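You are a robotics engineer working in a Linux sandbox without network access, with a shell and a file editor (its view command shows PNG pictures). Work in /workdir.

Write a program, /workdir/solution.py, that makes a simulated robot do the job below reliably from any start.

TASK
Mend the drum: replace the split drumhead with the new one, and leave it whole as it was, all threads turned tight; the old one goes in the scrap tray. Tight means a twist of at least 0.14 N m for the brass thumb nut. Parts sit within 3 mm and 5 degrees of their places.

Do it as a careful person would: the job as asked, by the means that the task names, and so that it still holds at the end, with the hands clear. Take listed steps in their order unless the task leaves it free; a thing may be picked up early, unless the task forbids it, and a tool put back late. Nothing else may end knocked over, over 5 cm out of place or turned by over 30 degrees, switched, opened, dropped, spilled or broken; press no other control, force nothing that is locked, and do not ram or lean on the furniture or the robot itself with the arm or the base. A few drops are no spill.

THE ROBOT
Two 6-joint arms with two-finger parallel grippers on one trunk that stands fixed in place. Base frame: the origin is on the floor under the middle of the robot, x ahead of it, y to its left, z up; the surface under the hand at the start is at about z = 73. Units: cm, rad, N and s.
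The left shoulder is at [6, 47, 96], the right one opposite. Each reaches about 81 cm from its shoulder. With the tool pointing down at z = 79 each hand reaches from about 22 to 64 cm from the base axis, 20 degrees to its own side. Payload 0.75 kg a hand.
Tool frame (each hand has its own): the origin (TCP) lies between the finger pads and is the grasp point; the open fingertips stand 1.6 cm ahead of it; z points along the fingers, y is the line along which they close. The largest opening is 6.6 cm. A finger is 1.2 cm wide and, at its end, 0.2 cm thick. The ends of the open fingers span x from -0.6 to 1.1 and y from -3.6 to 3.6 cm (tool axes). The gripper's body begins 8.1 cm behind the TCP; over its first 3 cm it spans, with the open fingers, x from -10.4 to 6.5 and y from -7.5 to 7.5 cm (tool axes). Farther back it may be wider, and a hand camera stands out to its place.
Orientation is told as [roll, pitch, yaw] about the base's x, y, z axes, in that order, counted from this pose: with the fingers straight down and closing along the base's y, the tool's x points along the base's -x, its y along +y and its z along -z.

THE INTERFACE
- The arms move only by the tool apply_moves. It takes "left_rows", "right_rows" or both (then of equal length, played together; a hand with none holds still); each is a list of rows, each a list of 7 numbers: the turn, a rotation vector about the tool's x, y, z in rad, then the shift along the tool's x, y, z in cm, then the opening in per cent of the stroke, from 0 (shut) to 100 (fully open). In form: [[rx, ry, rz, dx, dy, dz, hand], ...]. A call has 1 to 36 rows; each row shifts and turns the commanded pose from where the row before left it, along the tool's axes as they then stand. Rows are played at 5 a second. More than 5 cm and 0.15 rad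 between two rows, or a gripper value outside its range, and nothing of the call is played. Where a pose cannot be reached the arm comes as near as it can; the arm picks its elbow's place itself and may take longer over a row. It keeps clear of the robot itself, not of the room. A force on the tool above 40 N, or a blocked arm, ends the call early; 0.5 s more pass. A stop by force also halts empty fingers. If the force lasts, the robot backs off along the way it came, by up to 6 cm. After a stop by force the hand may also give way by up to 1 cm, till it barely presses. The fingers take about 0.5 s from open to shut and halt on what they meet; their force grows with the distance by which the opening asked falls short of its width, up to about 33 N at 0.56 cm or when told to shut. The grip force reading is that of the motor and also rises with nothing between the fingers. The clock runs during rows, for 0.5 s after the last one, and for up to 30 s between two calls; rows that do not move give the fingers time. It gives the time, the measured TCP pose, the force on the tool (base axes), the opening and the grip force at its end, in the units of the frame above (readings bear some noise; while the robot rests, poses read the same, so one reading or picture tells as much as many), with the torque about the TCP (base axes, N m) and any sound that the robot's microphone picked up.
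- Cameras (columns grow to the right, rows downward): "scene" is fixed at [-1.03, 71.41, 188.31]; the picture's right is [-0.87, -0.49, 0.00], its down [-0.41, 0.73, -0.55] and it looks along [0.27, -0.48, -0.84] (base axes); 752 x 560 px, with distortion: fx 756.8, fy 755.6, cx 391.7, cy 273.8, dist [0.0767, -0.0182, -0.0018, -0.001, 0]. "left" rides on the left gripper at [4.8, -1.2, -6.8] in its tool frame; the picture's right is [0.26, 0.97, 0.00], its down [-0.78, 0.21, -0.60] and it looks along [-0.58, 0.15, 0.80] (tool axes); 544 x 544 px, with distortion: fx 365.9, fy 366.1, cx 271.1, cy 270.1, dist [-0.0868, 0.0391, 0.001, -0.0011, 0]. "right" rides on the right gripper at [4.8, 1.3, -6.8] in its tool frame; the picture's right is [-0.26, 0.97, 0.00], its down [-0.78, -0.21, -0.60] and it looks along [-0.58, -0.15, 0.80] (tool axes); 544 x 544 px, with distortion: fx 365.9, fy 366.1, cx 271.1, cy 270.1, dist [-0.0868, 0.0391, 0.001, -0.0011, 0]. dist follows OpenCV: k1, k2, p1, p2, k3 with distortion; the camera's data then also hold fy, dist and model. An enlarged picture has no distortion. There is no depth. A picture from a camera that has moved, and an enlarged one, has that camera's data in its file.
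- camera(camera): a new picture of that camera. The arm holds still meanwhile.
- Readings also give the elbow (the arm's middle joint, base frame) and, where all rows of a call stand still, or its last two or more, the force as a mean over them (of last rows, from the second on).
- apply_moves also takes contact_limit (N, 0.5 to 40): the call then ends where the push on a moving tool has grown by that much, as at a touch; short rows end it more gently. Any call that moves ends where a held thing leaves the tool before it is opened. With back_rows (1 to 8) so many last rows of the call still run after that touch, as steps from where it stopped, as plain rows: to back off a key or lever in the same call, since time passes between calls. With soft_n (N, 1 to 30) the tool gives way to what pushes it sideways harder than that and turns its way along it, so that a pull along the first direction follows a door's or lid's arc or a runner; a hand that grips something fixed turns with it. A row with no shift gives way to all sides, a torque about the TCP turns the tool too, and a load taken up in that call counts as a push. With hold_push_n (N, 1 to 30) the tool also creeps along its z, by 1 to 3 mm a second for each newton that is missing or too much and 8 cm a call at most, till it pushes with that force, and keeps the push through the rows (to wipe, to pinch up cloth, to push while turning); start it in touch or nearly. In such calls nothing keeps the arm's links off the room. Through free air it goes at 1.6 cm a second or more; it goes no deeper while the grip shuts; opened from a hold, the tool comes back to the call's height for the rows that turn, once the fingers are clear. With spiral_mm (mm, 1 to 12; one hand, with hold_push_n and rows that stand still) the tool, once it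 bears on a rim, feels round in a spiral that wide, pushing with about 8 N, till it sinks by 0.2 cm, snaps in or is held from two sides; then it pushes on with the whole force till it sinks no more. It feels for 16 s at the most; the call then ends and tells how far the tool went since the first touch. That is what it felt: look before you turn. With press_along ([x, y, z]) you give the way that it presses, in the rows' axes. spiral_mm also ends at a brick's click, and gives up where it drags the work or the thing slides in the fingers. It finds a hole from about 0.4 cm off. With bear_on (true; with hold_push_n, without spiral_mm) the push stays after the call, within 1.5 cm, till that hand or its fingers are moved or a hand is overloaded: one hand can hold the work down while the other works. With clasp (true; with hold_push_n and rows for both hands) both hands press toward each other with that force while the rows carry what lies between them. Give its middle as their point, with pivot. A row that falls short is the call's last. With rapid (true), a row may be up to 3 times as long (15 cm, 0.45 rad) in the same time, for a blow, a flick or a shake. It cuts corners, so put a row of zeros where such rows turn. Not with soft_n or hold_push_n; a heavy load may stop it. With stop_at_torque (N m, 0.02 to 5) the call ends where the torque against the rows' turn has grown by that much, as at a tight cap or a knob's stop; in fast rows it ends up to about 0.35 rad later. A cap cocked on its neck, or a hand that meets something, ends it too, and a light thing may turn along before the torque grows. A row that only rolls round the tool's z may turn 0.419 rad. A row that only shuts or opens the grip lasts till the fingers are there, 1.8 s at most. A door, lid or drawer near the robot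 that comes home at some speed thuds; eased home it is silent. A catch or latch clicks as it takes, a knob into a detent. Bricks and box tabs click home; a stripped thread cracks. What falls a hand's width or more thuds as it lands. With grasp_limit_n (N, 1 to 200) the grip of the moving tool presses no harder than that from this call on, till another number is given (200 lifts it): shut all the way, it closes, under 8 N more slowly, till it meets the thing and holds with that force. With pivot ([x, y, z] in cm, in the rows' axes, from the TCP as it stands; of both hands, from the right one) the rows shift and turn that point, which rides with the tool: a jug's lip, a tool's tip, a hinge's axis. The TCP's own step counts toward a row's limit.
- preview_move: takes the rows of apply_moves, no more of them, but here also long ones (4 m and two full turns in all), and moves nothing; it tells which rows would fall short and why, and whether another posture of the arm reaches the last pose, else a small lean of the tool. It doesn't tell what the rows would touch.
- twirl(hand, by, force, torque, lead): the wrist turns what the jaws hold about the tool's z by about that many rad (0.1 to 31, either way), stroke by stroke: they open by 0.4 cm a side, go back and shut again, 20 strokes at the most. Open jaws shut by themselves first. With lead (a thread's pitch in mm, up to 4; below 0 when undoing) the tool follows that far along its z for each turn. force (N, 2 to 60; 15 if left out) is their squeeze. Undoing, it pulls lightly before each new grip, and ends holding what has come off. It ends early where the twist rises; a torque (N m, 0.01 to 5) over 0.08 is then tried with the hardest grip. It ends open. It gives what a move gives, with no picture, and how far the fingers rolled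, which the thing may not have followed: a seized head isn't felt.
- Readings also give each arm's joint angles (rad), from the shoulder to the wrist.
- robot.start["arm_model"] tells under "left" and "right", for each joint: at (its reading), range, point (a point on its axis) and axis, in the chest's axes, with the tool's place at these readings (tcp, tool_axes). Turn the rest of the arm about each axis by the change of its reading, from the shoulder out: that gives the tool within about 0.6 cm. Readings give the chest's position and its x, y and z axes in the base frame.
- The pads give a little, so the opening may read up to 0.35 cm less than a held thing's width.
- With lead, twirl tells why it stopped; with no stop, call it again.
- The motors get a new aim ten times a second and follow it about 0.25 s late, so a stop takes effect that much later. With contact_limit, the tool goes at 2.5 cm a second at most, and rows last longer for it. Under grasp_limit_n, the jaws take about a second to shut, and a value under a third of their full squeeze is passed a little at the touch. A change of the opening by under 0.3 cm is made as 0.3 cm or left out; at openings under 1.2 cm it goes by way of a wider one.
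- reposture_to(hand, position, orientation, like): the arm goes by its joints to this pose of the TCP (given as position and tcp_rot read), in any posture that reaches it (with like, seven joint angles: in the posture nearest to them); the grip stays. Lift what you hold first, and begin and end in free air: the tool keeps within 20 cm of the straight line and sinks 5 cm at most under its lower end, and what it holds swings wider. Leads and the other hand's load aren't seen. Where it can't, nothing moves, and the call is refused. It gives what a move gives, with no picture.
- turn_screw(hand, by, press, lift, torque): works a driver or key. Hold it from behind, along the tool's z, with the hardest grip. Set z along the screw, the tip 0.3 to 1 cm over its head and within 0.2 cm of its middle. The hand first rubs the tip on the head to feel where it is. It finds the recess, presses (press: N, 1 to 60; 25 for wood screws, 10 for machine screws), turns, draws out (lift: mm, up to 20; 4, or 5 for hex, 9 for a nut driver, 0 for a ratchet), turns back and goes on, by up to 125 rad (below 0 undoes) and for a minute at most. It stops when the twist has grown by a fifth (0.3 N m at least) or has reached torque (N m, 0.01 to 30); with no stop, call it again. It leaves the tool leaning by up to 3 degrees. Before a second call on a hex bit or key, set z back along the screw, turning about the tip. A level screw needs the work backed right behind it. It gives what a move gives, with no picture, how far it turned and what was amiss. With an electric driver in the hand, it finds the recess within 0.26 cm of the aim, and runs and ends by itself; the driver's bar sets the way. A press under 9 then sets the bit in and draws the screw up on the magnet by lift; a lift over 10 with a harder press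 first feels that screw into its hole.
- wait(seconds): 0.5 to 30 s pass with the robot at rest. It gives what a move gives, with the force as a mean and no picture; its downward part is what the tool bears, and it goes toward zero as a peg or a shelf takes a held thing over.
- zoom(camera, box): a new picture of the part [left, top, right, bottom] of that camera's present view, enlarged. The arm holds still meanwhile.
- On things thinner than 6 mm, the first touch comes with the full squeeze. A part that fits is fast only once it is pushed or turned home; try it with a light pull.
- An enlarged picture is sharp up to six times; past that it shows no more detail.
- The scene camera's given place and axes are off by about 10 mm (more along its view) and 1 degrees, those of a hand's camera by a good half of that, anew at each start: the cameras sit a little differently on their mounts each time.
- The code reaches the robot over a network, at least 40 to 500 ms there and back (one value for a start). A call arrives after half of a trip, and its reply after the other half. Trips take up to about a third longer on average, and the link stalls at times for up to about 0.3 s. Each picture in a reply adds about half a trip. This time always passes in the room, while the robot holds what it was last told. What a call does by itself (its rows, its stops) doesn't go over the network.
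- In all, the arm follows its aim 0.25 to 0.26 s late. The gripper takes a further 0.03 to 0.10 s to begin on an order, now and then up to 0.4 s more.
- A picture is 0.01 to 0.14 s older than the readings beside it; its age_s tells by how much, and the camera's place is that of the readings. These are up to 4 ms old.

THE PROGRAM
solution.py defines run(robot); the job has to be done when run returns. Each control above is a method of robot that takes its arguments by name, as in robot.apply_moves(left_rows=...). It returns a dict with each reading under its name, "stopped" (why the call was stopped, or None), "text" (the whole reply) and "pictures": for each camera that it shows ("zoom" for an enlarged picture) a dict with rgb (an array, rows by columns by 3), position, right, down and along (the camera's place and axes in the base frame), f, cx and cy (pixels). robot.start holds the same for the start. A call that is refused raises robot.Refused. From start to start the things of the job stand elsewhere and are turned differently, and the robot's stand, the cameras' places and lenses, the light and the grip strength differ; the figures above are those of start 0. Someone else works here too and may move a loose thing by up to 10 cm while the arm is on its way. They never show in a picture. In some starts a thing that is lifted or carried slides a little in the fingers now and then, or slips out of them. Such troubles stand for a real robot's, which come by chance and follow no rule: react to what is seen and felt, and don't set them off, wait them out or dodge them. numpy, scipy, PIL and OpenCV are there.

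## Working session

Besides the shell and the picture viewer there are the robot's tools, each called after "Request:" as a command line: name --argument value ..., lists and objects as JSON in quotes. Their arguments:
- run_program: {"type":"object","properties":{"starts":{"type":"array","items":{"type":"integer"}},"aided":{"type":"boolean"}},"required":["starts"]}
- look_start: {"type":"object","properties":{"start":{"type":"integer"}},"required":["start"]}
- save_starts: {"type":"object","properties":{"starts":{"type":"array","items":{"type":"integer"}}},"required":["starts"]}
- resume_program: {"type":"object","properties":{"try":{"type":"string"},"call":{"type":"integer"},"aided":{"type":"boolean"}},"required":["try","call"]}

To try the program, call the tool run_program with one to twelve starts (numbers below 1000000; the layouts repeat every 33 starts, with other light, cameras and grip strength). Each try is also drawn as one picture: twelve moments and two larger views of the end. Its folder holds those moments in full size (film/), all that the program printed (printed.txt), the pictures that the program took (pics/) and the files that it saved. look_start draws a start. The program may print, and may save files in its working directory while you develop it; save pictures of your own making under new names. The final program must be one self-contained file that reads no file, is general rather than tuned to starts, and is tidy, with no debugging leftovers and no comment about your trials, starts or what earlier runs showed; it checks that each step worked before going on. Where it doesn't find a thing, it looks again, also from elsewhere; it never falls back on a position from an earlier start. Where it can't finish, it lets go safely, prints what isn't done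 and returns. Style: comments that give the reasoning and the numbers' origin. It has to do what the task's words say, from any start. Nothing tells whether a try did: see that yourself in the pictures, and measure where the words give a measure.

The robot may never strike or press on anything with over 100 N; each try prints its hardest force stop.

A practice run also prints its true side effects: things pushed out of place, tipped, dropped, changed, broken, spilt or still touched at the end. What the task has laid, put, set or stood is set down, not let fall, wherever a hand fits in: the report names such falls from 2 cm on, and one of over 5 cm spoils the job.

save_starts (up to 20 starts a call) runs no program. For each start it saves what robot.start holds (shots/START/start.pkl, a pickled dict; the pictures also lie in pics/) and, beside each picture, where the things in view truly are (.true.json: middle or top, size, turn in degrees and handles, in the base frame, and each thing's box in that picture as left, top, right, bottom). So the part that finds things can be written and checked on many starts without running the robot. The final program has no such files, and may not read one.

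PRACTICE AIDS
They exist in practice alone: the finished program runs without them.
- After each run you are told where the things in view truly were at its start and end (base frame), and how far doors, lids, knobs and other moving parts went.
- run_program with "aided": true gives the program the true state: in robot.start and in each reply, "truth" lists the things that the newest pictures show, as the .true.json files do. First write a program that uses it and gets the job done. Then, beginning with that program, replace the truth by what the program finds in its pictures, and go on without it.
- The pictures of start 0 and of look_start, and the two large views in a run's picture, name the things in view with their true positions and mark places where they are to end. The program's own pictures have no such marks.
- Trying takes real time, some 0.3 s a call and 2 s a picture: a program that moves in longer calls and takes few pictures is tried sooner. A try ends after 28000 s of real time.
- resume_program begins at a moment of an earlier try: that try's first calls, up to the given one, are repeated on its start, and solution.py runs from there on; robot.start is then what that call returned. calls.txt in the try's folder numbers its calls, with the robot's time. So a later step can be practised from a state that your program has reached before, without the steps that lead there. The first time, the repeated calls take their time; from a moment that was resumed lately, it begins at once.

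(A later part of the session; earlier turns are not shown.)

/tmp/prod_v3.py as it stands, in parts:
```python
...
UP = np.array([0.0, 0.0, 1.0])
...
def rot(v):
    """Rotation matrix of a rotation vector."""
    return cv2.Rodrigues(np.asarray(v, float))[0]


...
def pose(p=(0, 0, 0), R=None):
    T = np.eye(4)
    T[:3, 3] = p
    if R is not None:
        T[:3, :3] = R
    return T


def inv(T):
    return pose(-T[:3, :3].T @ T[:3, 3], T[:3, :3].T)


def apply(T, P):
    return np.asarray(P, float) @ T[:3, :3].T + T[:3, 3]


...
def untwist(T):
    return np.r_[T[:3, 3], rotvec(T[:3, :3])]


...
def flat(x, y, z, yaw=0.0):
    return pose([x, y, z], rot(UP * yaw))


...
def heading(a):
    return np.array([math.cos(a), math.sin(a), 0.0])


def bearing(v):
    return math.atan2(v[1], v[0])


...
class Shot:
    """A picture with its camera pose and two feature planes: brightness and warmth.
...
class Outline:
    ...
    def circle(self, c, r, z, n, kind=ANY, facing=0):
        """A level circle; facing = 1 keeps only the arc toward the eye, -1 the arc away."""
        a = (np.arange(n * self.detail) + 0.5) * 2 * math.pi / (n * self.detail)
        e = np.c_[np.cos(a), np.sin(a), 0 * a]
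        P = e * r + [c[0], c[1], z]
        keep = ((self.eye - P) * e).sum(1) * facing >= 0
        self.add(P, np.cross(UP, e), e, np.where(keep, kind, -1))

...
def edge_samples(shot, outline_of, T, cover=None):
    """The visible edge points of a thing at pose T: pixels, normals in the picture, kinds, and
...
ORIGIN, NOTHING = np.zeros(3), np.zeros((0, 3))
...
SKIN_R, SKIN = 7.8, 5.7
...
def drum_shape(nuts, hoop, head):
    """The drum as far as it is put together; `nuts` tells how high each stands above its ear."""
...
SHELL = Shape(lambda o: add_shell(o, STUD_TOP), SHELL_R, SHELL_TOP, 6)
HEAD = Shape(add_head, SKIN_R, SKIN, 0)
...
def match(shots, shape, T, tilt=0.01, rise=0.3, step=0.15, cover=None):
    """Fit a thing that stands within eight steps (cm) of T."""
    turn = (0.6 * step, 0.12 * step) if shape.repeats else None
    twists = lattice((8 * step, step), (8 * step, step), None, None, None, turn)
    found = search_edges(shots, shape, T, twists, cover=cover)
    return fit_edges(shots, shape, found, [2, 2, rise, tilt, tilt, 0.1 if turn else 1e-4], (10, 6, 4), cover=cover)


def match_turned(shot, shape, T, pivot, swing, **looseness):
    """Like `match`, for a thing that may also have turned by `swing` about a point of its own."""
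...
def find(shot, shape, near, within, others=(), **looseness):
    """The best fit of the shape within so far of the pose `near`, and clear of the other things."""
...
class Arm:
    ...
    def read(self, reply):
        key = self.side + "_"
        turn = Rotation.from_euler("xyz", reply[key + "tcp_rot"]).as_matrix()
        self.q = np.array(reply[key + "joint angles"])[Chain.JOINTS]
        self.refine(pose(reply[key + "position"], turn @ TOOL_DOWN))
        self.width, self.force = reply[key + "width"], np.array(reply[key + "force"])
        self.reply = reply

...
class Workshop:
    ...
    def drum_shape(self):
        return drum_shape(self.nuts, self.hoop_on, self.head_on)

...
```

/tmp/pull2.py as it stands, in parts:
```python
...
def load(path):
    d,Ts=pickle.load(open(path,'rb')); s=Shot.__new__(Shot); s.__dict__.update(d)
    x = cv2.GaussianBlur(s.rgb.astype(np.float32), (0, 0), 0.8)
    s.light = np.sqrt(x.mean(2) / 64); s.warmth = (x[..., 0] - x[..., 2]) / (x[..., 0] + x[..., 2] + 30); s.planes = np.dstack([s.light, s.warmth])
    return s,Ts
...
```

Request:
run_program --starts '[100,101,102,103,104,105,106,107,108,109,110,111]' --aided false

```text
start 100: the program ran to its end; ended at 3641 s after 2063 calls; force stops 1, the hardest at 40 N; side effects: none; picture: runs/069_start100/film.png
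truly, at the start (base frame, cm): blue drum shell middle [41.1, -4.1, 76.2], turned -79.0 degrees; drum hoop middle [41.1, -4.1, 79.0], turned -79.0 degrees; new drumhead middle [49.4, -30.1, 77.5], turned -89.0 degrees; brass thumb nut middle [47.9, -11.9, 79.5], turned -79.0 degrees; brass thumb nut middle [51.3, -2.1, 79.5], turned -79.0 degrees; brass thumb nut middle [44.4, 5.8, 79.5], turned -79.0 degrees; brass thumb nut middle [34.2, 3.7, 79.5], turned -79.0 degrees; brass thumb nut middle [30.9, -6.1, 79.5], turned -79.0 degrees; brass thumb nut middle [37.7, -13.9, 79.5], turned -79.0 degrees; split drumhead middle [41.1, -4.1, 78.0], turned -79.0 degrees; drum scrap top [44.1, 23.1, 73.4], turned -81.0 degrees; scrap tray middle [44.1, 23.1, 74.4], turned -81.0 degrees
truly, at the end (base frame, cm): blue drum shell middle [40.9, -4.0, 76.2], turned -77.0 degrees; drum hoop middle [41.0, -4.1, 78.9], turned -78.0 degrees; new drumhead middle [41.0, -4.0, 78.0], turned -45.0 degrees; brass thumb nut middle [47.9, -11.7, 79.5], turned -20.0 degrees; brass thumb nut middle [51.0, -1.7, 79.5], turned -32.0 degrees; brass thumb nut middle [44.0, 5.9, 79.5], turned -172.0 degrees; brass thumb nut middle [33.9, 3.7, 79.5], turned 130.0 degrees; brass thumb nut middle [30.7, -6.3, 79.5], turned 88.0 degrees; brass thumb nut middle [37.8, -13.9, 79.5], turned -177.0 degrees; split drumhead middle [44.0, 21.4, 74.1], turned -73.0 degrees; drum scrap top [44.1, 23.1, 73.4], turned -81.0 degrees; round wooden rest middle [49.4, -30.1, 75.5], turned -89.0 degrees; scrap tray middle [44.1, 23.1, 74.4], turned -81.0 degrees
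The drum is mended.

start 101: the program ran to its end; ended at 1233 s after 648 calls; force stops 0; side effects: none; picture: runs/069_start101/film.png
truly, at the start (base frame, cm): blue drum shell middle [46.2, -15.1, 76.2], turned -116.0 degrees; drum hoop middle [46.2, -15.1, 79.0], turned -116.0 degrees; new drumhead middle [37.1, -44.5, 77.5], turned -104.0 degrees; brass thumb nut middle [47.0, -25.4, 79.5], turned -116.0 degrees; brass thumb nut middle [55.6, -19.6, 79.5], turned -116.0 degrees; brass thumb nut middle [54.8, -9.2, 79.5], turned -116.0 degrees; brass thumb nut middle [45.4, -4.7, 79.5], turned -116.0 degrees; brass thumb nut middle [36.8, -10.5, 79.5], turned -116.0 degrees; brass thumb nut middle [37.6, -20.9, 79.5], turned -116.0 degrees; split drumhead middle [46.2, -15.1, 78.0], turned -116.0 degrees; drum scrap top [41.3, 24.8, 73.4], turned -88.0 degrees; scrap tray middle [41.3, 24.8, 74.4], turned -88.0 degrees; drum leaflet middle [76.5, -10.3, 86.3], turned -96.0 degrees
truly, at the end (base frame, cm): blue drum shell middle [37.8, -18.0, 76.2], turned -132.0 degrees; drum hoop middle [53.3, -59.8, 73.9], turned 171.0 degrees; new drumhead middle [38.9, -20.1, 79.5], turned -82.0 degrees; brass thumb nut middle [32.6, -70.7, 74.2], turned 129.0 degrees; brass thumb nut middle [32.3, -60.7, 74.2], turned 145.0 degrees; brass thumb nut middle [37.1, -57.7, 74.2], turned 150.0 degrees; brass thumb nut middle [39.1, -63.4, 74.2], turned 144.0 degrees; brass thumb nut middle [38.6, -69.6, 74.2], turned 104.0 degrees; brass thumb nut middle [34.5, -65.7, 74.2], turned 137.0 degrees; split drumhead middle [41.5, 24.0, 74.1], turned -132.0 degrees; drum scrap top [41.3, 24.8, 73.4], turned -88.0 degrees; round wooden rest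 middle [37.1, -44.5, 75.5], turned -104.0 degrees; scrap tray middle [41.3, 24.8, 74.4], turned -88.0 degrees
Stopped: a drumhead does not sit on the shell. Not done: seat the new head; put the hoop back; put the nuts back; tighten the nuts; put the drum back in its place; clear the hands.

start 102: the program ran to its end; ended at 3131 s after 1979 calls; force stops 0; side effects: none; picture: runs/069_start102/film.png
truly, at the start (base frame, cm): blue drum shell middle [44.1, -7.5, 76.2], turned -86.0 degrees; drum hoop middle [44.1, -7.5, 79.0], turned -86.0 degrees; new drumhead middle [37.9, -32.6, 77.5], turned -115.0 degrees; brass thumb nut middle [49.9, -16.1, 79.5], turned -86.0 degrees; brass thumb nut middle [54.4, -6.8, 79.5], turned -86.0 degrees; brass thumb nut middle [48.6, 1.8, 79.5], turned -86.0 degrees; brass thumb nut middle [38.2, 1.1, 79.5], turned -86.0 degrees; brass thumb nut middle [33.7, -8.2, 79.5], turned -86.0 degrees; brass thumb nut middle [39.5, -16.9, 79.5], turned -86.0 degrees; split drumhead middle [44.1, -7.5, 78.0], turned -86.0 degrees; drum scrap top [38.0, 30.3, 73.4], turned -92.0 degrees; scrap tray middle [38.0, 30.3, 74.4], turned -92.0 degrees
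truly, at the end (base frame, cm): blue drum shell middle [43.7, -7.1, 76.2], turned -84.0 degrees; drum hoop middle [43.7, -7.1, 78.9], turned -84.0 degrees; new drumhead middle [43.7, -7.1, 78.0], turned -159.0 degrees; brass thumb nut middle [49.8, -15.5, 79.5], turned -46.0 degrees; brass thumb nut middle [54.0, -6.0, 79.5], turned -42.0 degrees; brass thumb nut middle [47.9, 2.4, 79.5], turned -138.0 degrees; brass thumb nut middle [37.6, 1.4, 79.5], turned -156.0 degrees; brass thumb nut middle [33.3, -8.1, 79.5], turned -23.0 degrees; brass thumb nut middle [39.4, -16.6, 79.5], turned 168.0 degrees; split drumhead middle [38.5, 28.3, 74.1], turned 38.0 degrees; drum scrap top [38.0, 30.3, 73.4], turned -92.0 degrees; round wooden rest middle [37.9, -32.6, 75.5], turned -115.0 degrees; scrap tray middle [38.0, 30.3, 74.4], turned -92.0 degrees
The drum is mended.

start 103: the program ran to its end; ended at 2901 s after 2025 calls; force stops 0; side effects: none; picture: runs/069_start103/film.png
truly, at the start (base frame, cm): blue drum shell middle [36.6, -9.4, 76.2], turned -71.0 degrees; drum hoop middle [36.6, -9.4, 79.0], turned -71.0 degrees; new drumhead middle [41.8, -38.7, 77.5], turned -112.0 degrees; brass thumb nut middle [44.4, -16.3, 79.5], turned -71.0 degrees; brass thumb nut middle [46.5, -6.1, 79.5], turned -71.0 degrees; brass thumb nut middle [38.7, 0.8, 79.5], turned -71.0 degrees; brass thumb nut middle [28.8, -2.6, 79.5], turned -71.0 degrees; brass thumb nut middle [26.8, -12.8, 79.5], turned -71.0 degrees; brass thumb nut middle [34.6, -19.6, 79.5], turned -71.0 degrees; split drumhead middle [36.6, -9.4, 78.0], turned -71.0 degrees; drum scrap top [54.8, 24.1, 73.4], turned -109.0 degrees; drum leaflet middle [80.9, -19.4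, 86.3], turned -76.0 degrees
truly, at the end (base frame, cm): blue drum shell middle [37.0, -9.7, 76.2], turned -73.0 degrees; drum hoop middle [36.9, -9.6, 78.9], turned -73.0 degrees; new drumhead middle [37.0, -9.6, 78.0], turned -52.0 degrees; brass thumb nut middle [44.6, -16.8, 79.5], turned -82.0 degrees; brass thumb nut middle [46.9, -6.7, 79.5], turned -110.0 degrees; brass thumb nut middle [39.3, 0.4, 79.5], turned -79.0 degrees; brass thumb nut middle [29.4, -2.6, 79.5], turned -75.0 degrees; brass thumb nut middle [27.0, -12.8, 79.5], turned -6.0 degrees; brass thumb nut middle [34.6, -19.9, 79.5], turned -168.0 degrees; split drumhead middle [54.3, 24.2, 74.1], turned 36.0 degrees; drum scrap top [54.8, 24.1, 73.4], turned -109.0 degrees; round wooden rest middle [41.8, -38.7, 75.5], turned -112.0 degrees
The drum is mended.

start 104: the program ran to its end; ended at 3010 s after 1748 calls; force stops 0; side effects: none; picture: runs/069_start104/film.png
truly, at the start (base frame, cm): blue drum shell middle [43.4, -0.6, 76.2], turned -70.0 degrees; drum hoop middle [43.4, -0.6, 79.0], turned -70.0 degrees; new drumhead middle [45.7, -33.0, 77.5], turned -79.0 degrees; brass thumb nut middle [51.4, -7.3, 79.5], turned -70.0 degrees; brass thumb nut middle [53.2, 3.0, 79.5], turned -70.0 degrees; brass thumb nut middle [45.3, 9.7, 79.5], turned -70.0 degrees; brass thumb nut middle [35.5, 6.1, 79.5], turned -70.0 degrees; brass thumb nut middle [33.7, -4.1, 79.5], turned -70.0 degrees; brass thumb nut middle [41.6, -10.8, 79.5], turned -70.0 degrees; split drumhead middle [43.4, -0.6, 78.0], turned -70.0 degrees; drum scrap top [42.7, 30.6, 73.4], turned -64.0 degrees; scrap tray middle [42.7, 30.6, 74.4], turned -64.0 degrees; drum leaflet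 middle [71.3, 11.5, 86.3], turned -84.0 degrees
truly, at the end (base frame, cm): blue drum shell middle [43.0, -1.4, 76.2], turned -74.0 degrees; drum hoop middle [43.0, -1.3, 78.9], turned -74.0 degrees; new drumhead middle [43.0, -1.3, 78.0], turned 15.0 degrees; brass thumb nut middle [50.5, -8.6, 79.5], turned -117.0 degrees; brass thumb nut middle [53.0, 1.5, 79.5], turned -41.0 degrees; brass thumb nut middle [45.5, 8.7, 79.5], turned -34.0 degrees; brass thumb nut middle [35.5, 5.8, 79.5], turned -98.0 degrees; brass thumb nut middle [33.0, -4.3, 79.5], turned 123.0 degrees; brass thumb nut middle [40.5, -11.5, 79.5], turned -150.0 degrees; split drumhead middle [44.4, 31.1, 74.1], turned -25.0 degrees; drum scrap top [42.7, 30.6, 73.4], turned -64.0 degrees; round wooden rest middle [45.7, -33.0, 75.5], turned -79.0 degrees; scrap tray middle [42.7, 30.6, 74.4], turned -64.0 degrees
The drum is mended.

start 105: the program ran to its end; ended at 2419 s after 1707 calls; force stops 0; side effects: none; picture: runs/069_start105/film.png
truly, at the start (base frame, cm): blue drum shell middle [39.8, -9.4, 76.2], turned -113.0 degrees; drum hoop middle [39.8, -9.4, 79.0], turned -113.0 degrees; new drumhead middle [45.0, -38.2, 77.5], turned -72.0 degrees; brass thumb nut middle [41.1, -19.8, 79.5], turned -113.0 degrees; brass thumb nut middle [49.4, -13.5, 79.5], turned -113.0 degrees; brass thumb nut middle [48.1, -3.2, 79.5], turned -113.0 degrees; brass thumb nut middle [38.5, 0.9, 79.5], turned -113.0 degrees; brass thumb nut middle [30.2, -5.4, 79.5], turned -113.0 degrees; brass thumb nut middle [31.5, -15.7, 79.5], turned -113.0 degrees; split drumhead middle [39.8, -9.4, 78.0], turned -113.0 degrees; drum scrap top [39.5, 26.1, 73.4], turned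 -81.0 degrees; scrap tray middle [39.5, 26.1, 74.4], turned -81.0 degrees
truly, at the end (base frame, cm): blue drum shell middle [39.3, -9.2, 76.2], turned -111.0 degrees; drum hoop middle [39.4, -9.1, 78.9], turned -111.0 degrees; new drumhead middle [39.4, -9.1, 78.0], turned -55.0 degrees; brass thumb nut middle [41.0, -19.5, 79.5], turned -76.0 degrees; brass thumb nut middle [49.0, -12.9, 79.5], turned -61.0 degrees; brass thumb nut middle [47.4, -2.6, 79.5], turned -168.0 degrees; brass thumb nut middle [37.6, 1.0, 79.5], turned 135.0 degrees; brass thumb nut middle [29.6, -5.5, 79.5], turned 84.0 degrees; brass thumb nut middle [31.3, -15.8, 79.5], turned -71.0 degrees; split drumhead middle [39.3, 23.8, 74.1], turned -81.0 degrees; drum scrap top [39.5, 26.1, 73.4], turned -81.0 degrees; round wooden rest middle [45.0, -38.2, 75.5], turned -72.0 degrees; scrap tray middle [39.5, 26.1, 74.4], turned -81.0 degrees
The drum is mended.

start 106: the program ran to its end; ended at 3539 s after 2237 calls; force stops 0; side effects: none; picture: runs/069_start106/film.png
truly, at the start (base frame, cm): blue drum shell middle [41.8, -7.2, 76.2], turned -54.0 degrees; drum hoop middle [41.8, -7.2, 79.0], turned -54.0 degrees; new drumhead middle [44.8, -36.9, 77.5], turned -97.0 degrees; brass thumb nut middle [51.3, -11.4, 79.5], turned -54.0 degrees; brass thumb nut middle [50.2, -1.0, 79.5], turned -54.0 degrees; brass thumb nut middle [40.7, 3.2, 79.5], turned -54.0 degrees; brass thumb nut middle [32.3, -2.9, 79.5], turned -54.0 degrees; brass thumb nut middle [33.4, -13.3, 79.5], turned -54.0 degrees; brass thumb nut middle [42.9, -17.5, 79.5], turned -54.0 degrees; split drumhead middle [41.8, -7.2, 78.0], turned -54.0 degrees; drum scrap top [53.7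, 26.8, 73.4], turned -105.0 degrees; scrap tray middle [53.7, 26.8, 74.4], turned -105.0 degrees; drum leaflet middle [75.6, -15.7, 86.3], turned -97.0 degrees
truly, at the end (base frame, cm): blue drum shell middle [42.0, -6.8, 76.2], turned -55.0 degrees; drum hoop middle [42.1, -6.9, 78.9], turned -55.0 degrees; new drumhead middle [42.2, -6.8, 78.0], turned -78.0 degrees; brass thumb nut middle [51.5, -11.2, 79.5], turned -8.0 degrees; brass thumb nut middle [50.5, -0.8, 79.5], turned -17.0 degrees; brass thumb nut middle [41.1, 3.5, 79.5], turned -129.0 degrees; brass thumb nut middle [32.6, -2.5, 79.5], turned 151.0 degrees; brass thumb nut middle [33.6, -12.8, 79.5], turned 122.0 degrees; brass thumb nut middle [43.0, -17.2, 79.5], turned -41.0 degrees; split drumhead middle [53.4, 26.9, 74.1], turned 99.0 degrees; drum scrap top [53.7, 26.8, 73.4], turned -105.0 degrees; round wooden rest middle [44.8, -36.9, 75.5], turned -97.0 degrees
The drum is mended.

start 107: the program ran to its end; ended at 2961 s after 2022 calls; force stops 0; side effects: none; picture: runs/069_start107/film.png
truly, at the start (base frame, cm): blue drum shell middle [39.5, -15.7, 76.2], turned -63.0 degrees; drum hoop middle [39.5, -15.7, 79.0], turned -63.0 degrees; new drumhead middle [41.2, -45.0, 77.5], turned -115.0 degrees; brass thumb nut middle [48.2, -21.4, 79.5], turned -63.0 degrees; brass thumb nut middle [48.8, -11.1, 79.5], turned -63.0 degrees; brass thumb nut middle [40.1, -5.3, 79.5], turned -63.0 degrees; brass thumb nut middle [30.8, -10.0, 79.5], turned -63.0 degrees; brass thumb nut middle [30.2, -20.4, 79.5], turned -63.0 degrees; brass thumb nut middle [38.9, -26.1, 79.5], turned -63.0 degrees; split drumhead middle [39.5, -15.7, 78.0], turned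 -63.0 degrees; drum scrap top [34.9, 19.8, 73.4], turned -91.0 degrees; scrap tray middle [34.9, 19.8, 74.4], turned -91.0 degrees; drum leaflet middle [70.5, -27.3, 86.3], turned -92.0 degrees
truly, at the end (base frame, cm): blue drum shell middle [39.4, -16.3, 76.2], turned -63.0 degrees; drum hoop middle [39.5, -16.2, 78.9], turned -63.0 degrees; new drumhead middle [39.4, -16.2, 78.0], turned -119.0 degrees; brass thumb nut middle [48.1, -22.0, 79.5], turned -31.0 degrees; brass thumb nut middle [48.7, -11.6, 79.5], turned -54.0 degrees; brass thumb nut middle [40.0, -5.9, 79.5], turned -56.0 degrees; brass thumb nut middle [30.7, -10.6, 79.5], turned -144.0 degrees; brass thumb nut middle [30.1, -20.9, 79.5], turned -18.0 degrees; brass thumb nut middle [38.8, -26.7, 79.5], turned -14.0 degrees; split drumhead middle [34.2, 18.1, 74.1], turned -43.0 degrees; drum scrap top [34.9, 19.8, 73.4], turned -91.0 degrees; round wooden rest middle [41.2, -45.0, 75.5], turned -115.0 degrees; scrap tray middle [34.9, 19.8, 74.4], turned -91.0 degrees
The drum is mended.

start 108: the program ran to its end; ended at 3091 s after 1971 calls; force stops 0; side effects: none; picture: runs/069_start108/film.png
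truly, at the start (base frame, cm): blue drum shell middle [40.2, -2.8, 76.2], turned -136.0 degrees; drum hoop middle [40.2, -2.8, 79.0], turned -136.0 degrees; new drumhead middle [39.4, -34.8, 77.5], turned -59.0 degrees; brass thumb nut middle [37.4, -12.8, 79.5], turned -136.0 degrees; brass thumb nut middle [47.4, -10.2, 79.5], turned -136.0 degrees; brass thumb nut middle [50.2, -0.2, 79.5], turned -136.0 degrees; brass thumb nut middle [43.0, 7.2, 79.5], turned -136.0 degrees; brass thumb nut middle [32.9, 4.6, 79.5], turned -136.0 degrees; brass thumb nut middle [30.1, -5.4, 79.5], turned -136.0 degrees; split drumhead middle [40.2, -2.8, 78.0], turned -136.0 degrees; drum scrap top [41.6, 31.0, 73.4], turned -120.0 degrees; scrap tray middle [41.6, 31.0, 74.4], turned -120.0 degrees
truly, at the end (base frame, cm): blue drum shell middle [39.7, -2.5, 76.2], turned -134.0 degrees; drum hoop middle [39.7, -2.5, 78.9], turned -134.0 degrees; new drumhead middle [39.7, -2.5, 78.0], turned 52.0 degrees; brass thumb nut middle [37.1, -12.6, 79.5], turned -66.0 degrees; brass thumb nut middle [47.1, -9.8, 79.5], turned -141.0 degrees; brass thumb nut middle [49.7, 0.3, 79.5], turned -144.0 degrees; brass thumb nut middle [42.2, 7.6, 79.5], turned 136.0 degrees; brass thumb nut middle [32.2, 4.8, 79.5], turned 99.0 degrees; brass thumb nut middle [29.6, -5.3, 79.5], turned -71.0 degrees; split drumhead middle [43.2, 31.7, 74.1], turned -42.0 degrees; drum scrap top [41.6, 31.0, 73.4], turned -120.0 degrees; round wooden rest middle [39.4, -34.8, 75.5], turned -59.0 degrees; scrap tray middle [41.6, 31.0, 74.4], turned -120.0 degrees
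The drum is mended.

start 109: the program ran to its end; ended at 2326 s after 1583 calls; force stops 0; side effects: none; picture: runs/069_start109/film.png
truly, at the start (base frame, cm): blue drum shell middle [43.9, -16.4, 76.2], turned -85.0 degrees; drum hoop middle [43.9, -16.4, 79.0], turned -85.0 degrees; new drumhead middle [40.2, -39.5, 77.5], turned -81.0 degrees; brass thumb nut middle [49.9, -24.9, 79.5], turned -85.0 degrees; brass thumb nut middle [54.3, -15.5, 79.5], turned -85.0 degrees; brass thumb nut middle [48.3, -7.0, 79.5], turned -85.0 degrees; brass thumb nut middle [37.9, -7.9, 79.5], turned -85.0 degrees; brass thumb nut middle [33.6, -17.4, 79.5], turned -85.0 degrees; brass thumb nut middle [39.6, -25.9, 79.5], turned -85.0 degrees; split drumhead middle [43.9, -16.4, 78.0], turned -85.0 degrees; drum scrap top [40.1, 11.5, 73.4], turned -66.0 degrees; scrap tray middle [40.1, 11.5, 74.4], turned -66.0 degrees
truly, at the end (base frame, cm): blue drum shell middle [43.5, -16.3, 76.2], turned -84.0 degrees; drum hoop middle [43.5, -16.2, 78.9], turned -84.0 degrees; new drumhead middle [43.5, -16.2, 78.0], turned -42.0 degrees; brass thumb nut middle [49.6, -24.7, 79.5], turned -109.0 degrees; brass thumb nut middle [53.8, -15.1, 79.5], turned -120.0 degrees; brass thumb nut middle [47.6, -6.8, 79.5], turned -112.0 degrees; brass thumb nut middle [37.3, -7.9, 79.5], turned -171.0 degrees; brass thumb nut middle [33.1, -17.5, 79.5], turned -97.0 degrees; brass thumb nut middle [39.3, -25.8, 79.5], turned -68.0 degrees; split drumhead middle [41.1, 12.3, 74.1], turned 37.0 degrees; drum scrap top [40.1, 11.5, 73.4], turned -66.0 degrees; round wooden rest middle [40.2, -39.5, 75.5], turned -81.0 degrees
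The drum is mended.

start 110: the program ran to its end; ended at 3657 s after 2084 calls; force stops 0; side effects: none; picture: runs/069_start110/film.png
truly, at the start (base frame, cm): blue drum shell middle [47.5, -3.8, 76.2], turned -132.0 degrees; drum hoop middle [47.5, -3.8, 79.0], turned -132.0 degrees; new drumhead middle [47.0, -32.1, 77.5], turned -92.0 degrees; brass thumb nut middle [45.4, -14.0, 79.5], turned -132.0 degrees; brass thumb nut middle [55.3, -10.7, 79.5], turned -132.0 degrees; brass thumb nut middle [57.4, -0.6, 79.5], turned -132.0 degrees; brass thumb nut middle [49.6, 6.4, 79.5], turned -132.0 degrees; brass thumb nut middle [39.8, 3.1, 79.5], turned -132.0 degrees; brass thumb nut middle [37.6, -7.1, 79.5], turned -132.0 degrees; split drumhead middle [47.5, -3.8, 78.0], turned -132.0 degrees; drum scrap top [55.7, 29.8, 73.4], turned -92.0 degrees; scrap tray middle [55.7, 29.8, 74.4], turned -92.0 degrees
truly, at the end (base frame, cm): blue drum shell middle [47.6, -4.2, 76.2], turned -130.0 degrees; drum hoop middle [47.6, -4.1, 78.9], turned -130.0 degrees; new drumhead middle [47.7, -4.1, 78.0], turned -167.0 degrees; brass thumb nut middle [45.8, -14.4, 79.5], turned -129.0 degrees; brass thumb nut middle [55.6, -10.9, 79.5], turned 26.0 degrees; brass thumb nut middle [57.4, -0.6, 79.5], turned -157.0 degrees; brass thumb nut middle [49.4, 6.1, 79.5], turned 100.0 degrees; brass thumb nut middle [39.7, 2.5, 79.5], turned 23.0 degrees; brass thumb nut middle [37.8, -7.7, 79.5], turned 101.0 degrees; split drumhead middle [55.4, 29.7, 74.1], turned -2.0 degrees; drum scrap top [55.7, 29.8, 73.4], turned -92.0 degrees; round wooden rest middle [47.0, -32.1, 75.5], turned -92.0 degrees
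The drum is mended.

start 111: the program ran to its end; ended at 3636 s after 1915 calls; force stops 0; side effects: none; picture: runs/069_start111/film.png
truly, at the start (base frame, cm): blue drum shell middle [42.6, -2.4, 76.2], turned -99.0 degrees; drum hoop middle [42.6, -2.4, 79.0], turned -99.0 degrees; new drumhead middle [40.1, -32.0, 77.5], turned -53.0 degrees; brass thumb nut middle [46.3, -12.1, 79.5], turned -99.0 degrees; brass thumb nut middle [52.8, -4.0, 79.5], turned -99.0 degrees; brass thumb nut middle [49.1, 5.7, 79.5], turned -99.0 degrees; brass thumb nut middle [38.9, 7.4, 79.5], turned -99.0 degrees; brass thumb nut middle [32.3, -0.7, 79.5], turned -99.0 degrees; brass thumb nut middle [36.0, -10.4, 79.5], turned -99.0 degrees; split drumhead middle [42.6, -2.4, 78.0], turned -99.0 degrees; drum scrap top [46.7, 29.1, 73.4], turned -109.0 degrees; scrap tray middle [46.7, 29.1, 74.4], turned -109.0 degrees
truly, at the end (base frame, cm): blue drum shell middle [43.0, -2.5, 76.2], turned -99.0 degrees; drum hoop middle [43.1, -2.5, 78.9], turned -99.0 degrees; new drumhead middle [43.1, -2.4, 78.0], turned -101.0 degrees; brass thumb nut middle [46.7, -12.2, 79.5], turned -87.0 degrees; brass thumb nut middle [53.3, -4.1, 79.5], turned -115.0 degrees; brass thumb nut middle [49.6, 5.6, 79.5], turned -128.0 degrees; brass thumb nut middle [39.3, 7.3, 79.5], turned 112.0 degrees; brass thumb nut middle [32.7, -0.8, 79.5], turned -51.0 degrees; brass thumb nut middle [36.4, -10.5, 79.5], turned 114.0 degrees; split drumhead middle [48.4, 30.0, 74.1], turned 136.0 degrees; drum scrap top [46.7, 29.1, 73.4], turned -109.0 degrees; round wooden rest middle [40.1, -32.0, 75.5], turned -53.0 degrees; scrap tray middle [46.7, 29.1, 74.4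], turned -109.0 degrees
The drum is mended.
```

View /workdir/runs/069_start101/film.png

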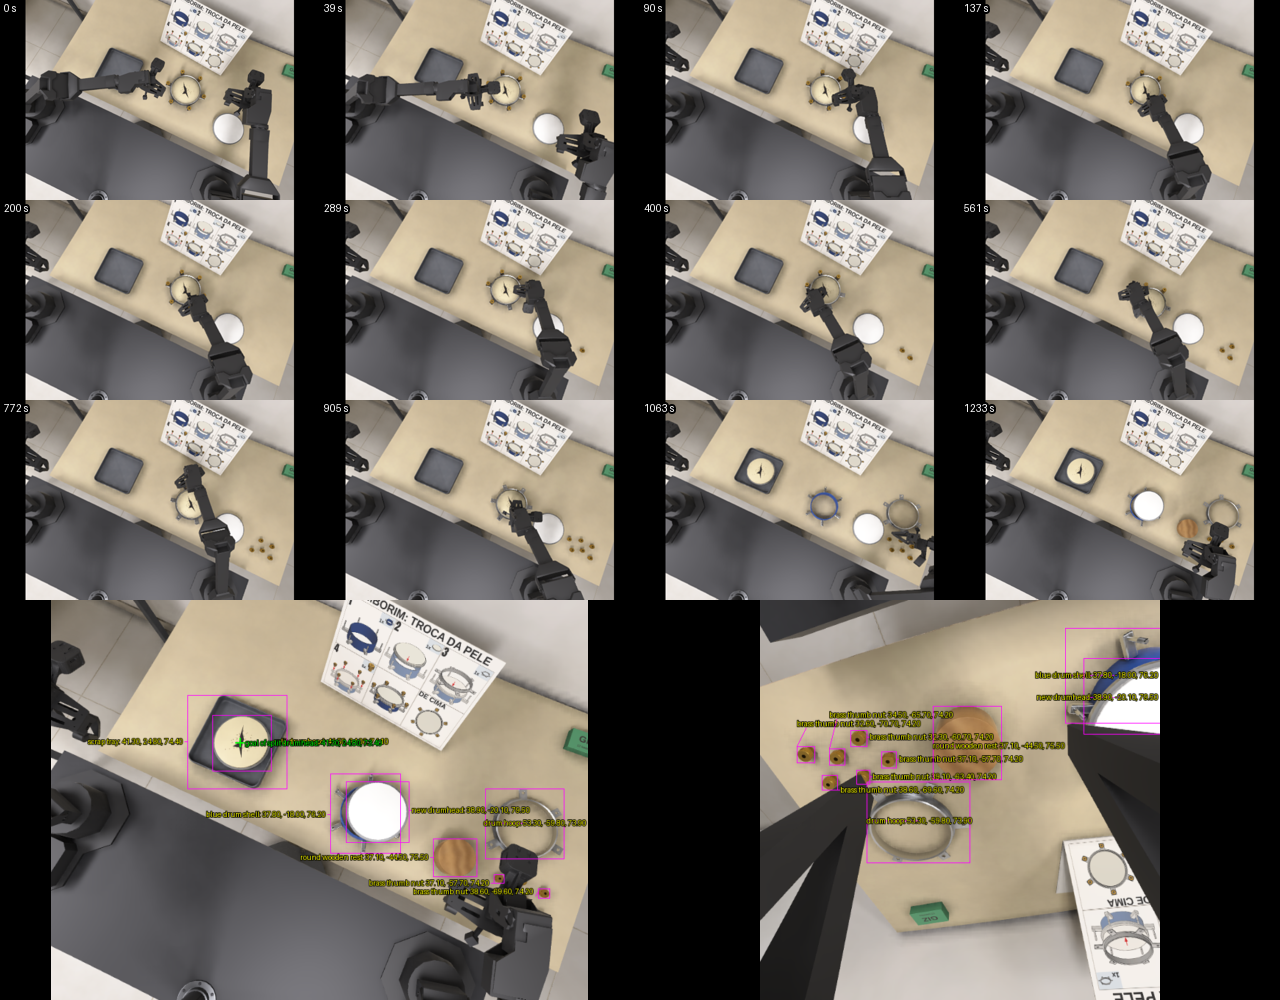

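```bash
cd /workdir; ls runs/069_start101/pics | grep png | tail -22 | tr '\n' ' '; sed -n '570,650p' runs/069_start101/calls.txt | tr '\n' ';'; cat runs/069_start101/printed.txt
```

```text
555_right.png 557_right.png 559_right.png 567_right.png 569_right.png 571_right.png 584_left.png 587_right.png 592_left.png 611_left.png 614_right.png 616_right.png 620_right.png 628_left.png 631_left.png 632_right.png 645_right.png 655_right.png 664_right.png 673_right.png 683_right.png 692_right.png 570 1072.4 s apply_moves;571 1074.5 s apply_moves;572 1076.3 s apply_moves;573 1080.3 s apply_moves;574 1080.5 s camera;575 1086.0 s apply_moves;576 1087.6 s apply_moves;577 1087.9 s camera;578 1088.3 s camera;579 1089.4 s apply_moves;580 1090.4 s apply_moves;581 1093.9 s apply_moves;582 1095.5 s apply_moves;583 1096.7 s apply_moves;584 1098.0 s apply_moves;585 1099.6 s apply_moves;586 1102.2 s apply_moves;587 1104.0 s apply_moves;588 1108.0 s apply_moves;589 1116.0 s apply_moves;590 1117.6 s apply_moves;591 1117.8 s camera;592 1122.3 s apply_moves;593 1124.1 s apply_moves;594 1125.3 s apply_moves;595 1126.3 s apply_moves;596 1128.9 s apply_moves;597 1130.7 s apply_moves;598 1132.0 s apply_moves;599 1136.2 s apply_moves;600 1136.5 s camera;601 1141.0 s apply_moves;602 1142.7 s apply_moves;603 1143.7 s apply_moves;604 1144.7 s apply_moves;605 1147.2 s apply_moves;606 1149.0 s apply_moves;607 1150.4 s apply_moves;608 1154.6 s apply_moves;609 1154.9 s camera;610 1159.4 s apply_moves;611 1161.2 s apply_moves;612 1162.3 s apply_moves;613 1163.2 s apply_moves;614 1165.8 s apply_moves;615 1167.6 s apply_moves;616 1168.9 s apply_moves;617 1173.1 s apply_moves;618 1173.4 s camera;619 1177.8 s apply_moves;620 1179.5 s apply_moves;621 1180.5 s apply_moves;622 1181.5 s apply_moves;623 1184.1 s apply_moves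;624 1186.0 s apply_moves;625 1187.4 s apply_moves;626 1191.6 s apply_moves;627 1191.8 s camera;628 1196.3 s apply_moves;629 1198.0 s apply_moves;630 1199.0 s apply_moves;631 1200.0 s apply_moves;632 1202.6 s apply_moves;633 1204.5 s apply_moves;634 1205.8 s apply_moves;635 1210.0 s apply_moves;636 1210.3 s camera;637 1214.6 s apply_moves;638 1216.5 s apply_moves;639 1217.5 s apply_moves;640 1218.5 s apply_moves;641 1221.0 s apply_moves;642 1222.8 s apply_moves;643 1224.2 s apply_moves;644 1225.4 s apply_moves;645 1226.7 s apply_moves;646 1230.5 s apply_moves;647 1231.5 s apply_moves;648 1232.5 s apply_moves;Stopped: a drumhead does not sit on the shell. Not done: seat the new head; put the hoop back; put the nuts back; tighten the nuts; put the drum back in its place; clear the hands.
```

```bash
cd /workdir; python3 -c "
import cv2,numpy as np
n=['616_right','620_right','628_left','631_left','632_right','645_right','655_right','664_right','692_right']
ims=[cv2.putText(cv2.resize(cv2.imread('runs/069_start101/pics/%s.png'%f),(480,480)),f,(5,20),0,0.7,(0,0,255),2) for f in n]
cv2.imwrite('/tmp/a.png',np.vstack([np.hstack(ims[i:i+3]) for i in (0,3,6)]))"; sed -n 8,75p parts/15_models.py
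```

```text
STUD_CIRCLE, STUD_R, STUD_TOP = 10.4, 0.27, 6.3
SHELL_R, SHELL_TOP = 7.57, 5.5
RING_R, RING_FOOT, RING_TOP = 8.37, 4.3, 5.0              # a head, seated on the shell
SKIN_R, SKIN = 7.8, 5.7
HOOP_IN, HOOP_OUT, HOOP_TOP = 7.9, 8.37, 6.86
EAR_END, EAR_HALF, EAR_TOP, HOLE_R = 11.46, 1.06, 5.33, 0.43
NUT_R, FACE_R, NECK_R, BORE_R = 1.09, 1.0, 0.61, 0.32
NECK_H, KNURL_TOP, NUT_H = 1.3, 2.25, 2.4
TRAY_HALF, TRAY_TOP, TRAY_FLOOR = 11.0, 2.8, 0.4
REST_R, REST_TOP = 5.0, 5.0                               # the block under the new head
TIP, PAD_MIDDLE = 1.6, 0.37                               # the fingertips along the tool's z and x


def stud(k):
    return heading(k * math.pi / 3) * STUD_CIRCLE


def finger_edges(width, side, back):
    """Far inner and near outer edge of a finger, `back` cm behind its tip (tool frame)."""
    return (np.array([-0.117 - 0.357 * back, side * (width / 2 + 0.097 * back), TIP - back]),
            np.array([0.859 + 0.202 * back, side * (width / 2 + 0.18 + 0.426 * back), TIP - back]))


def open_fingers(eye):
    o = Outline(eye)
    for side in (1, -1):
        outward = np.array([0.0, side, 0.0])
        o.line(finger_edges(STROKE, side, 0.1)[0], finger_edges(STROKE, side, 4.5)[0], 24, -outward, DARK)
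        o.line(finger_edges(STROKE, side, 0.15)[1], finger_edges(STROKE, side, 2.2)[1], 20, outward, DARK)
        y = side * (STROKE / 2 + 0.014)
        o.line(np.array([0.0, y, TIP]), np.array([0.7, y, TIP]), 8, -outward, DARK)
    return o


def finger_hulls(width):
    """Convex pieces that together cover both fingers (tool frame)."""
    for side in (1, -1):
        blade = []
        for back in range(9):
            far, near = finger_edges(width, side, back)
            blade += [far, near, [near[0], side * width / 2, near[2]], [far[0], near[1], far[2]]]
        yield np.array(blade)
        yield np.array([[x, side * (width / 2 + y), z] for x in (-2.0, 1.45)
                        for y in (1.2, 3, 5, 8) for z in (-0.6, -2.5, -4.5, -6)])


def add_nut(o, c, z):
    """A thumb nut standing on its neck at height z."""
    o.tubes += [(c, -1, NUT_R, z + NECK_H, z + KNURL_TOP), (c, -1, NECK_R, z, z + NECK_H)]
    if o.detail == 1:
        o.circle(c, BORE_R, z + NUT_H, 12, DARK)
        o.circle(c, NUT_R, z + (KNURL_TOP + NUT_H) / 2, 24, BRASS, facing=-1)
    else:  # from close by, glints and mirrored things change the colours
        o.circle(c, BORE_R, z + NUT_H, 12)
        o.circle(c, FACE_R, z + NUT_H, 24)
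    o.circle(c, NUT_R, z + NECK_H, 24, BRASS if o.detail == 1 else ANY, facing=1)
    o.flanks(c, NUT_R, z + NECK_H, z + KNURL_TOP, 4, BRASS)
    o.flanks(c, NECK_R, z, z + NECK_H, 4, BRASS)


def add_hoop(o):
    o.tubes.append((ORIGIN, HOOP_IN, HOOP_OUT, RING_TOP, HOOP_TOP))
    o.circle(ORIGIN, HOOP_IN, HOOP_TOP, 90)
    o.circle(ORIGIN, HOOP_OUT, HOOP_TOP, 90, facing=-1 if o.detail == 1 else 0)
    for k in range(6):
        yaw = k * math.pi / 3
        e, t, z = heading(yaw), heading(yaw + math.pi / 2), UP * EAR_TOP
        o.boxes.append((yaw, [HOOP_IN, -EAR_HALF, RING_TOP], [EAR_END, EAR_HALF, EAR_TOP]))
```

View /tmp/a.png

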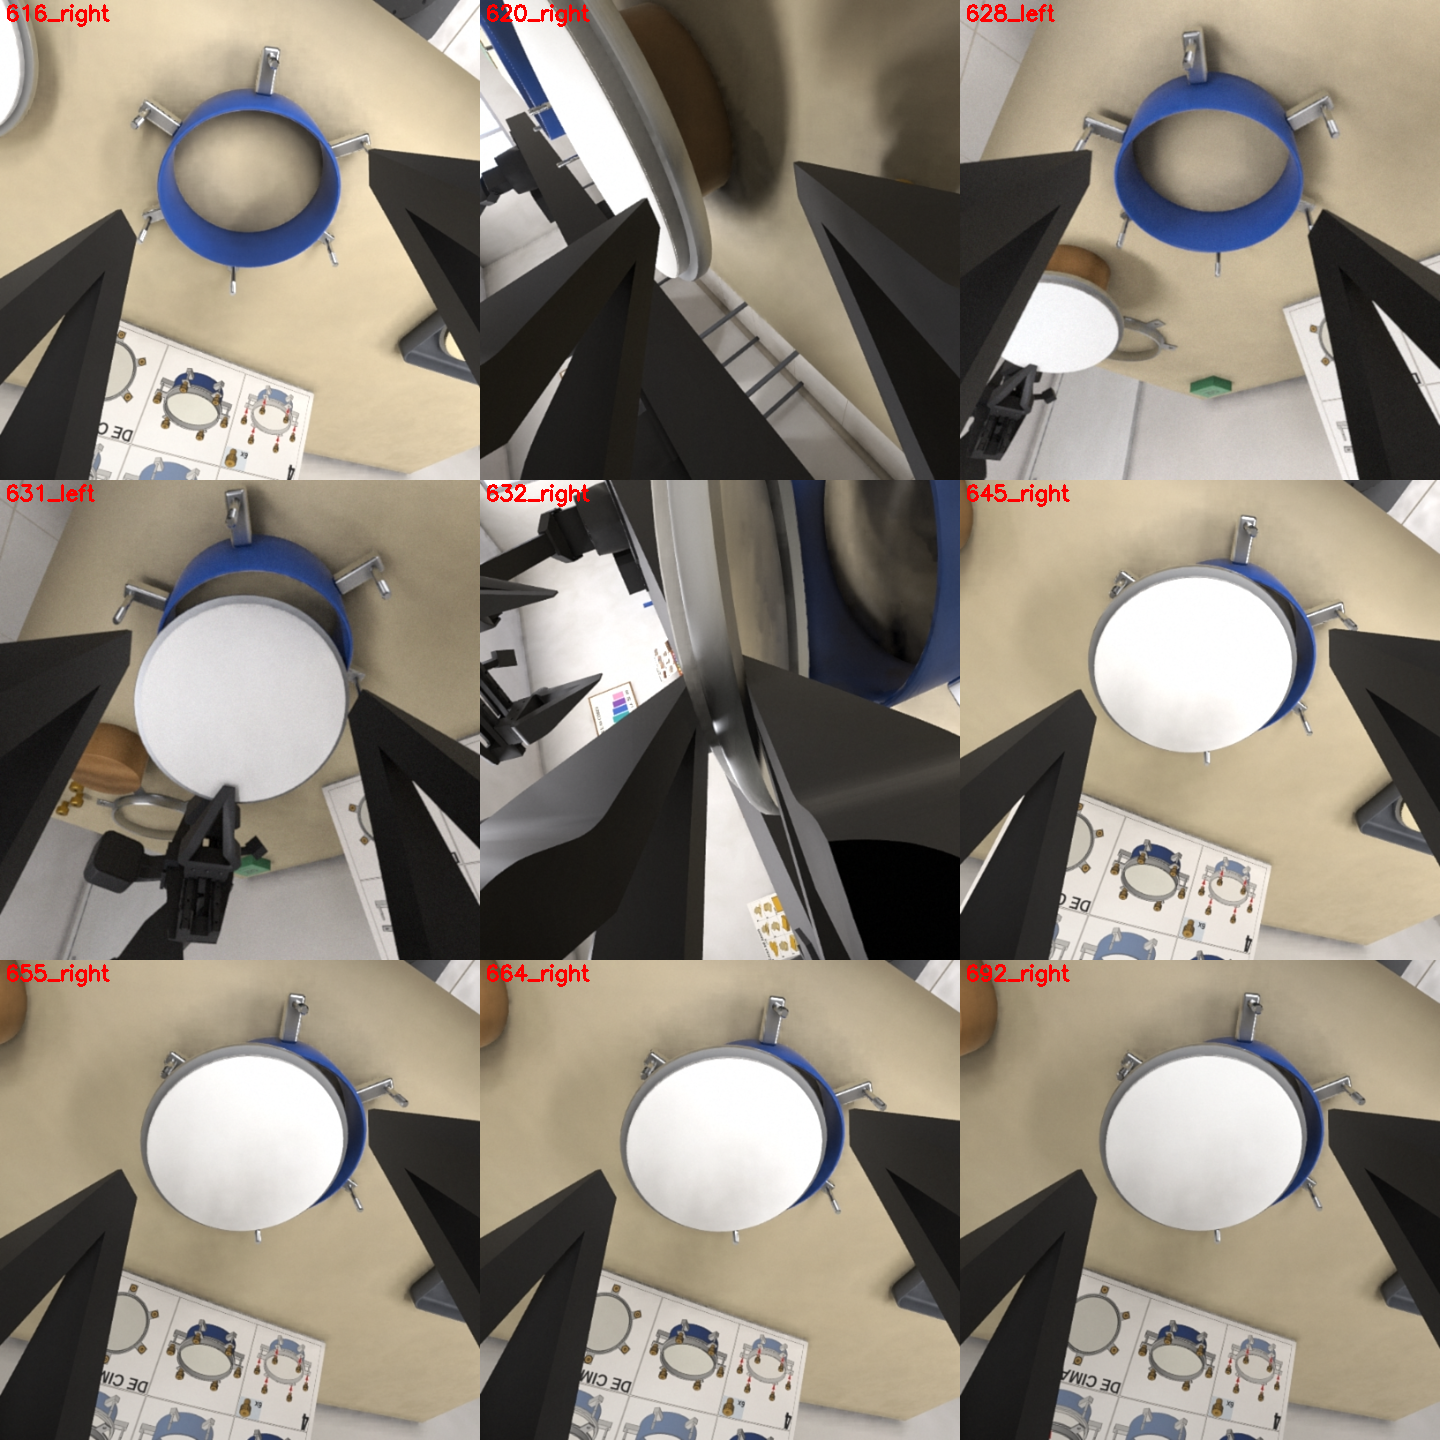

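```bash
cd /workdir; cat runs/069_start101/pics/631_left.json | cut -c1-600; cat > /tmp/p101.py <<'EOF'
import json, cv2, numpy as np, sys
src=open('/tmp/prod_v3.py').read(); exec(src)
np.set_printoptions(precision=2,suppress=True)
def S(n,run='069_start101'):
    d=json.load(open(f'/workdir/runs/{run}/pics/{n}.json')); d['rgb']=cv2.imread(f'/workdir/runs/{run}/pics/{n}.png')[:,:,::-1].copy(); return Shot(d)
def draw(shot,*fits):
    im=shot.rgb[:,:,::-1].copy()
    for (shape,T),c in zip(fits,[(0,255,0),(0,0,255),(255,0,0)]):
        for u in edge_samples(shot,shape,T)[0]: cv2.circle(im,(int(u[0]),int(u[1])),1,c,-1)
    return im
if __name__=='__main__':
    a=S('628_left'); sh=drum_shape({},False,False)
    best=max((find(a,sh,flat(38,-18,z),10,tilt=0.1,rise=2) for z in (72,73,74)),key=lambda f:f.share); print(best.share,untwist(best.T))
    b=S('631_left'); D=b.T@inv(a.T)@best.T if 0 else best.T
    fits=[match([b],HEAD,D@pose([0,0,z])@pose(R=inv(D)[:3,:3]@rot(heading(y)*t)),step=0.4,tilt=0.2,rise=2) for z in (3,5,7) for t in (0,0.2,0.35) for y in (2.6,3.14)]
    f=max(fits,key=lambda f:f.share); print([round(x.share,2) for x in fits]); 
    L=pose(D[:3,3],D[:3,:3]@rot(-UP*bearing(D[:3,0])))
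    print('held',f.share,'skin middle',apply(inv(L)@f.T,UP*SKIN),'normal',(inv(L)@f.T)[:3,2])
    c=S('645_right'); g=max((match([c],HEAD,flat(39,-20,z),step=0.4,tilt=0.2,rise=2) for z in (73,74,75)),key=lambda f:f.share)
    s=max((match_turned(c,SHELL,flat(38,-18,z,bearing(D[:3,0])),ORIGIN,0.17,cover=(HEAD,g.T),step=0.3,tilt=0.1,rise=2) for z in (72,73,74)),key=lambda f:f.share)
    L=pose(s.T[:3,3],s.T[:3,:3]@rot(-UP*bearing(s.T[:3,0])))
    print('lying',g.share,s.share,apply(inv(L)@g.T,UP*SKIN),(inv(L)@g.T)[:3,2], bearing(s.T[:3,0])%(math.pi/3))
    r=S('632_right'); print(r.T[:3,3], r.T[:3,2])
    cv2.imwrite('/tmp/a.png',np.hstack([draw(b,(HEAD,f.T),(sh,D)),draw(c,(HEAD,g.T),(SHELL,s.T))]))
EOF
python3 /tmp/p101.py
```

```text
{"position": [27.28, -4.2, 98.99], "right": [0.7171, 0.6887, -0.1074], "down": [0.5234, -0.4303, 0.7354], "along": [0.4602, -0.5836, -0.669], "f": 365.9, "cx": 271.1, "cy": 270.1, "fy": 366.1, "dist": [-0.0868, 0.0391, 0.001, -0.0011, 0], "model": "radial", "age_s": 0.113}
0.8820224719101124 [ 37.58 -17.51  73.1   -0.01   0.04   0.36]
[0.33, 0.33, 0.38, 0.61, 0.72, 0.75, 0.33, 0.33, 0.62, 0.49, 0.32, 0.74, 0.36, 0.36, 0.46, 0.47, 0.46, 0.42]
held 0.75 skin middle [ 0.4  -0.45  9.72] normal [-0.19  0.43  0.88]
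lying 0.9588235294117647 0.9397590361445783 [ 1.1  -2.25  7.08] [-0.01  0.06  1.  ] 0.27047527968590285
[ 49.24 -28.25  86.04] [-0.9   0.43 -0.06]
```

View /tmp/a.png

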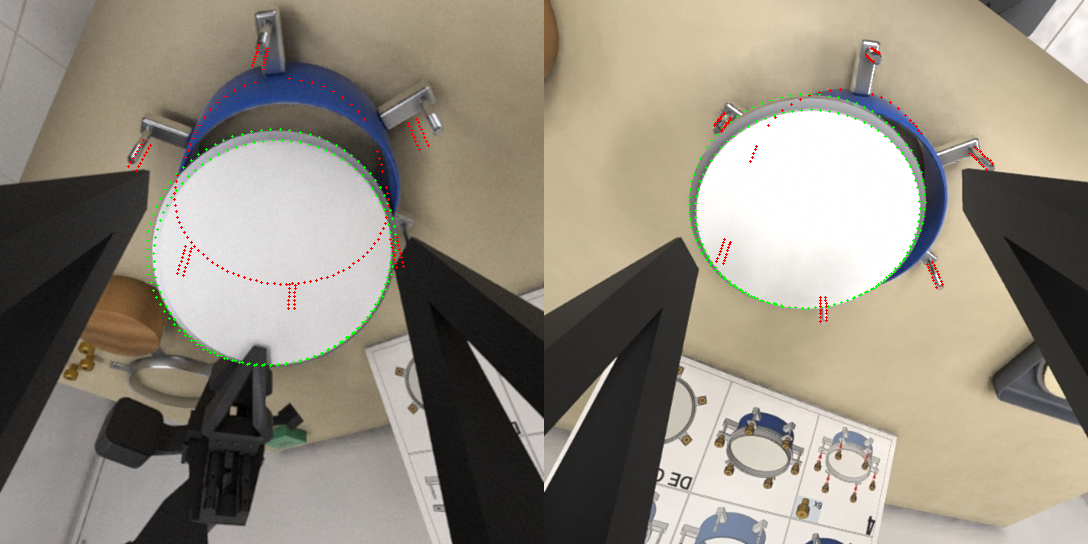

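Request:
save_starts --starts '[101]'

```text
shots/101: start.pkl, pics/000_scene.true.json, pics/000_right.true.json, pics/000_left.true.json
```

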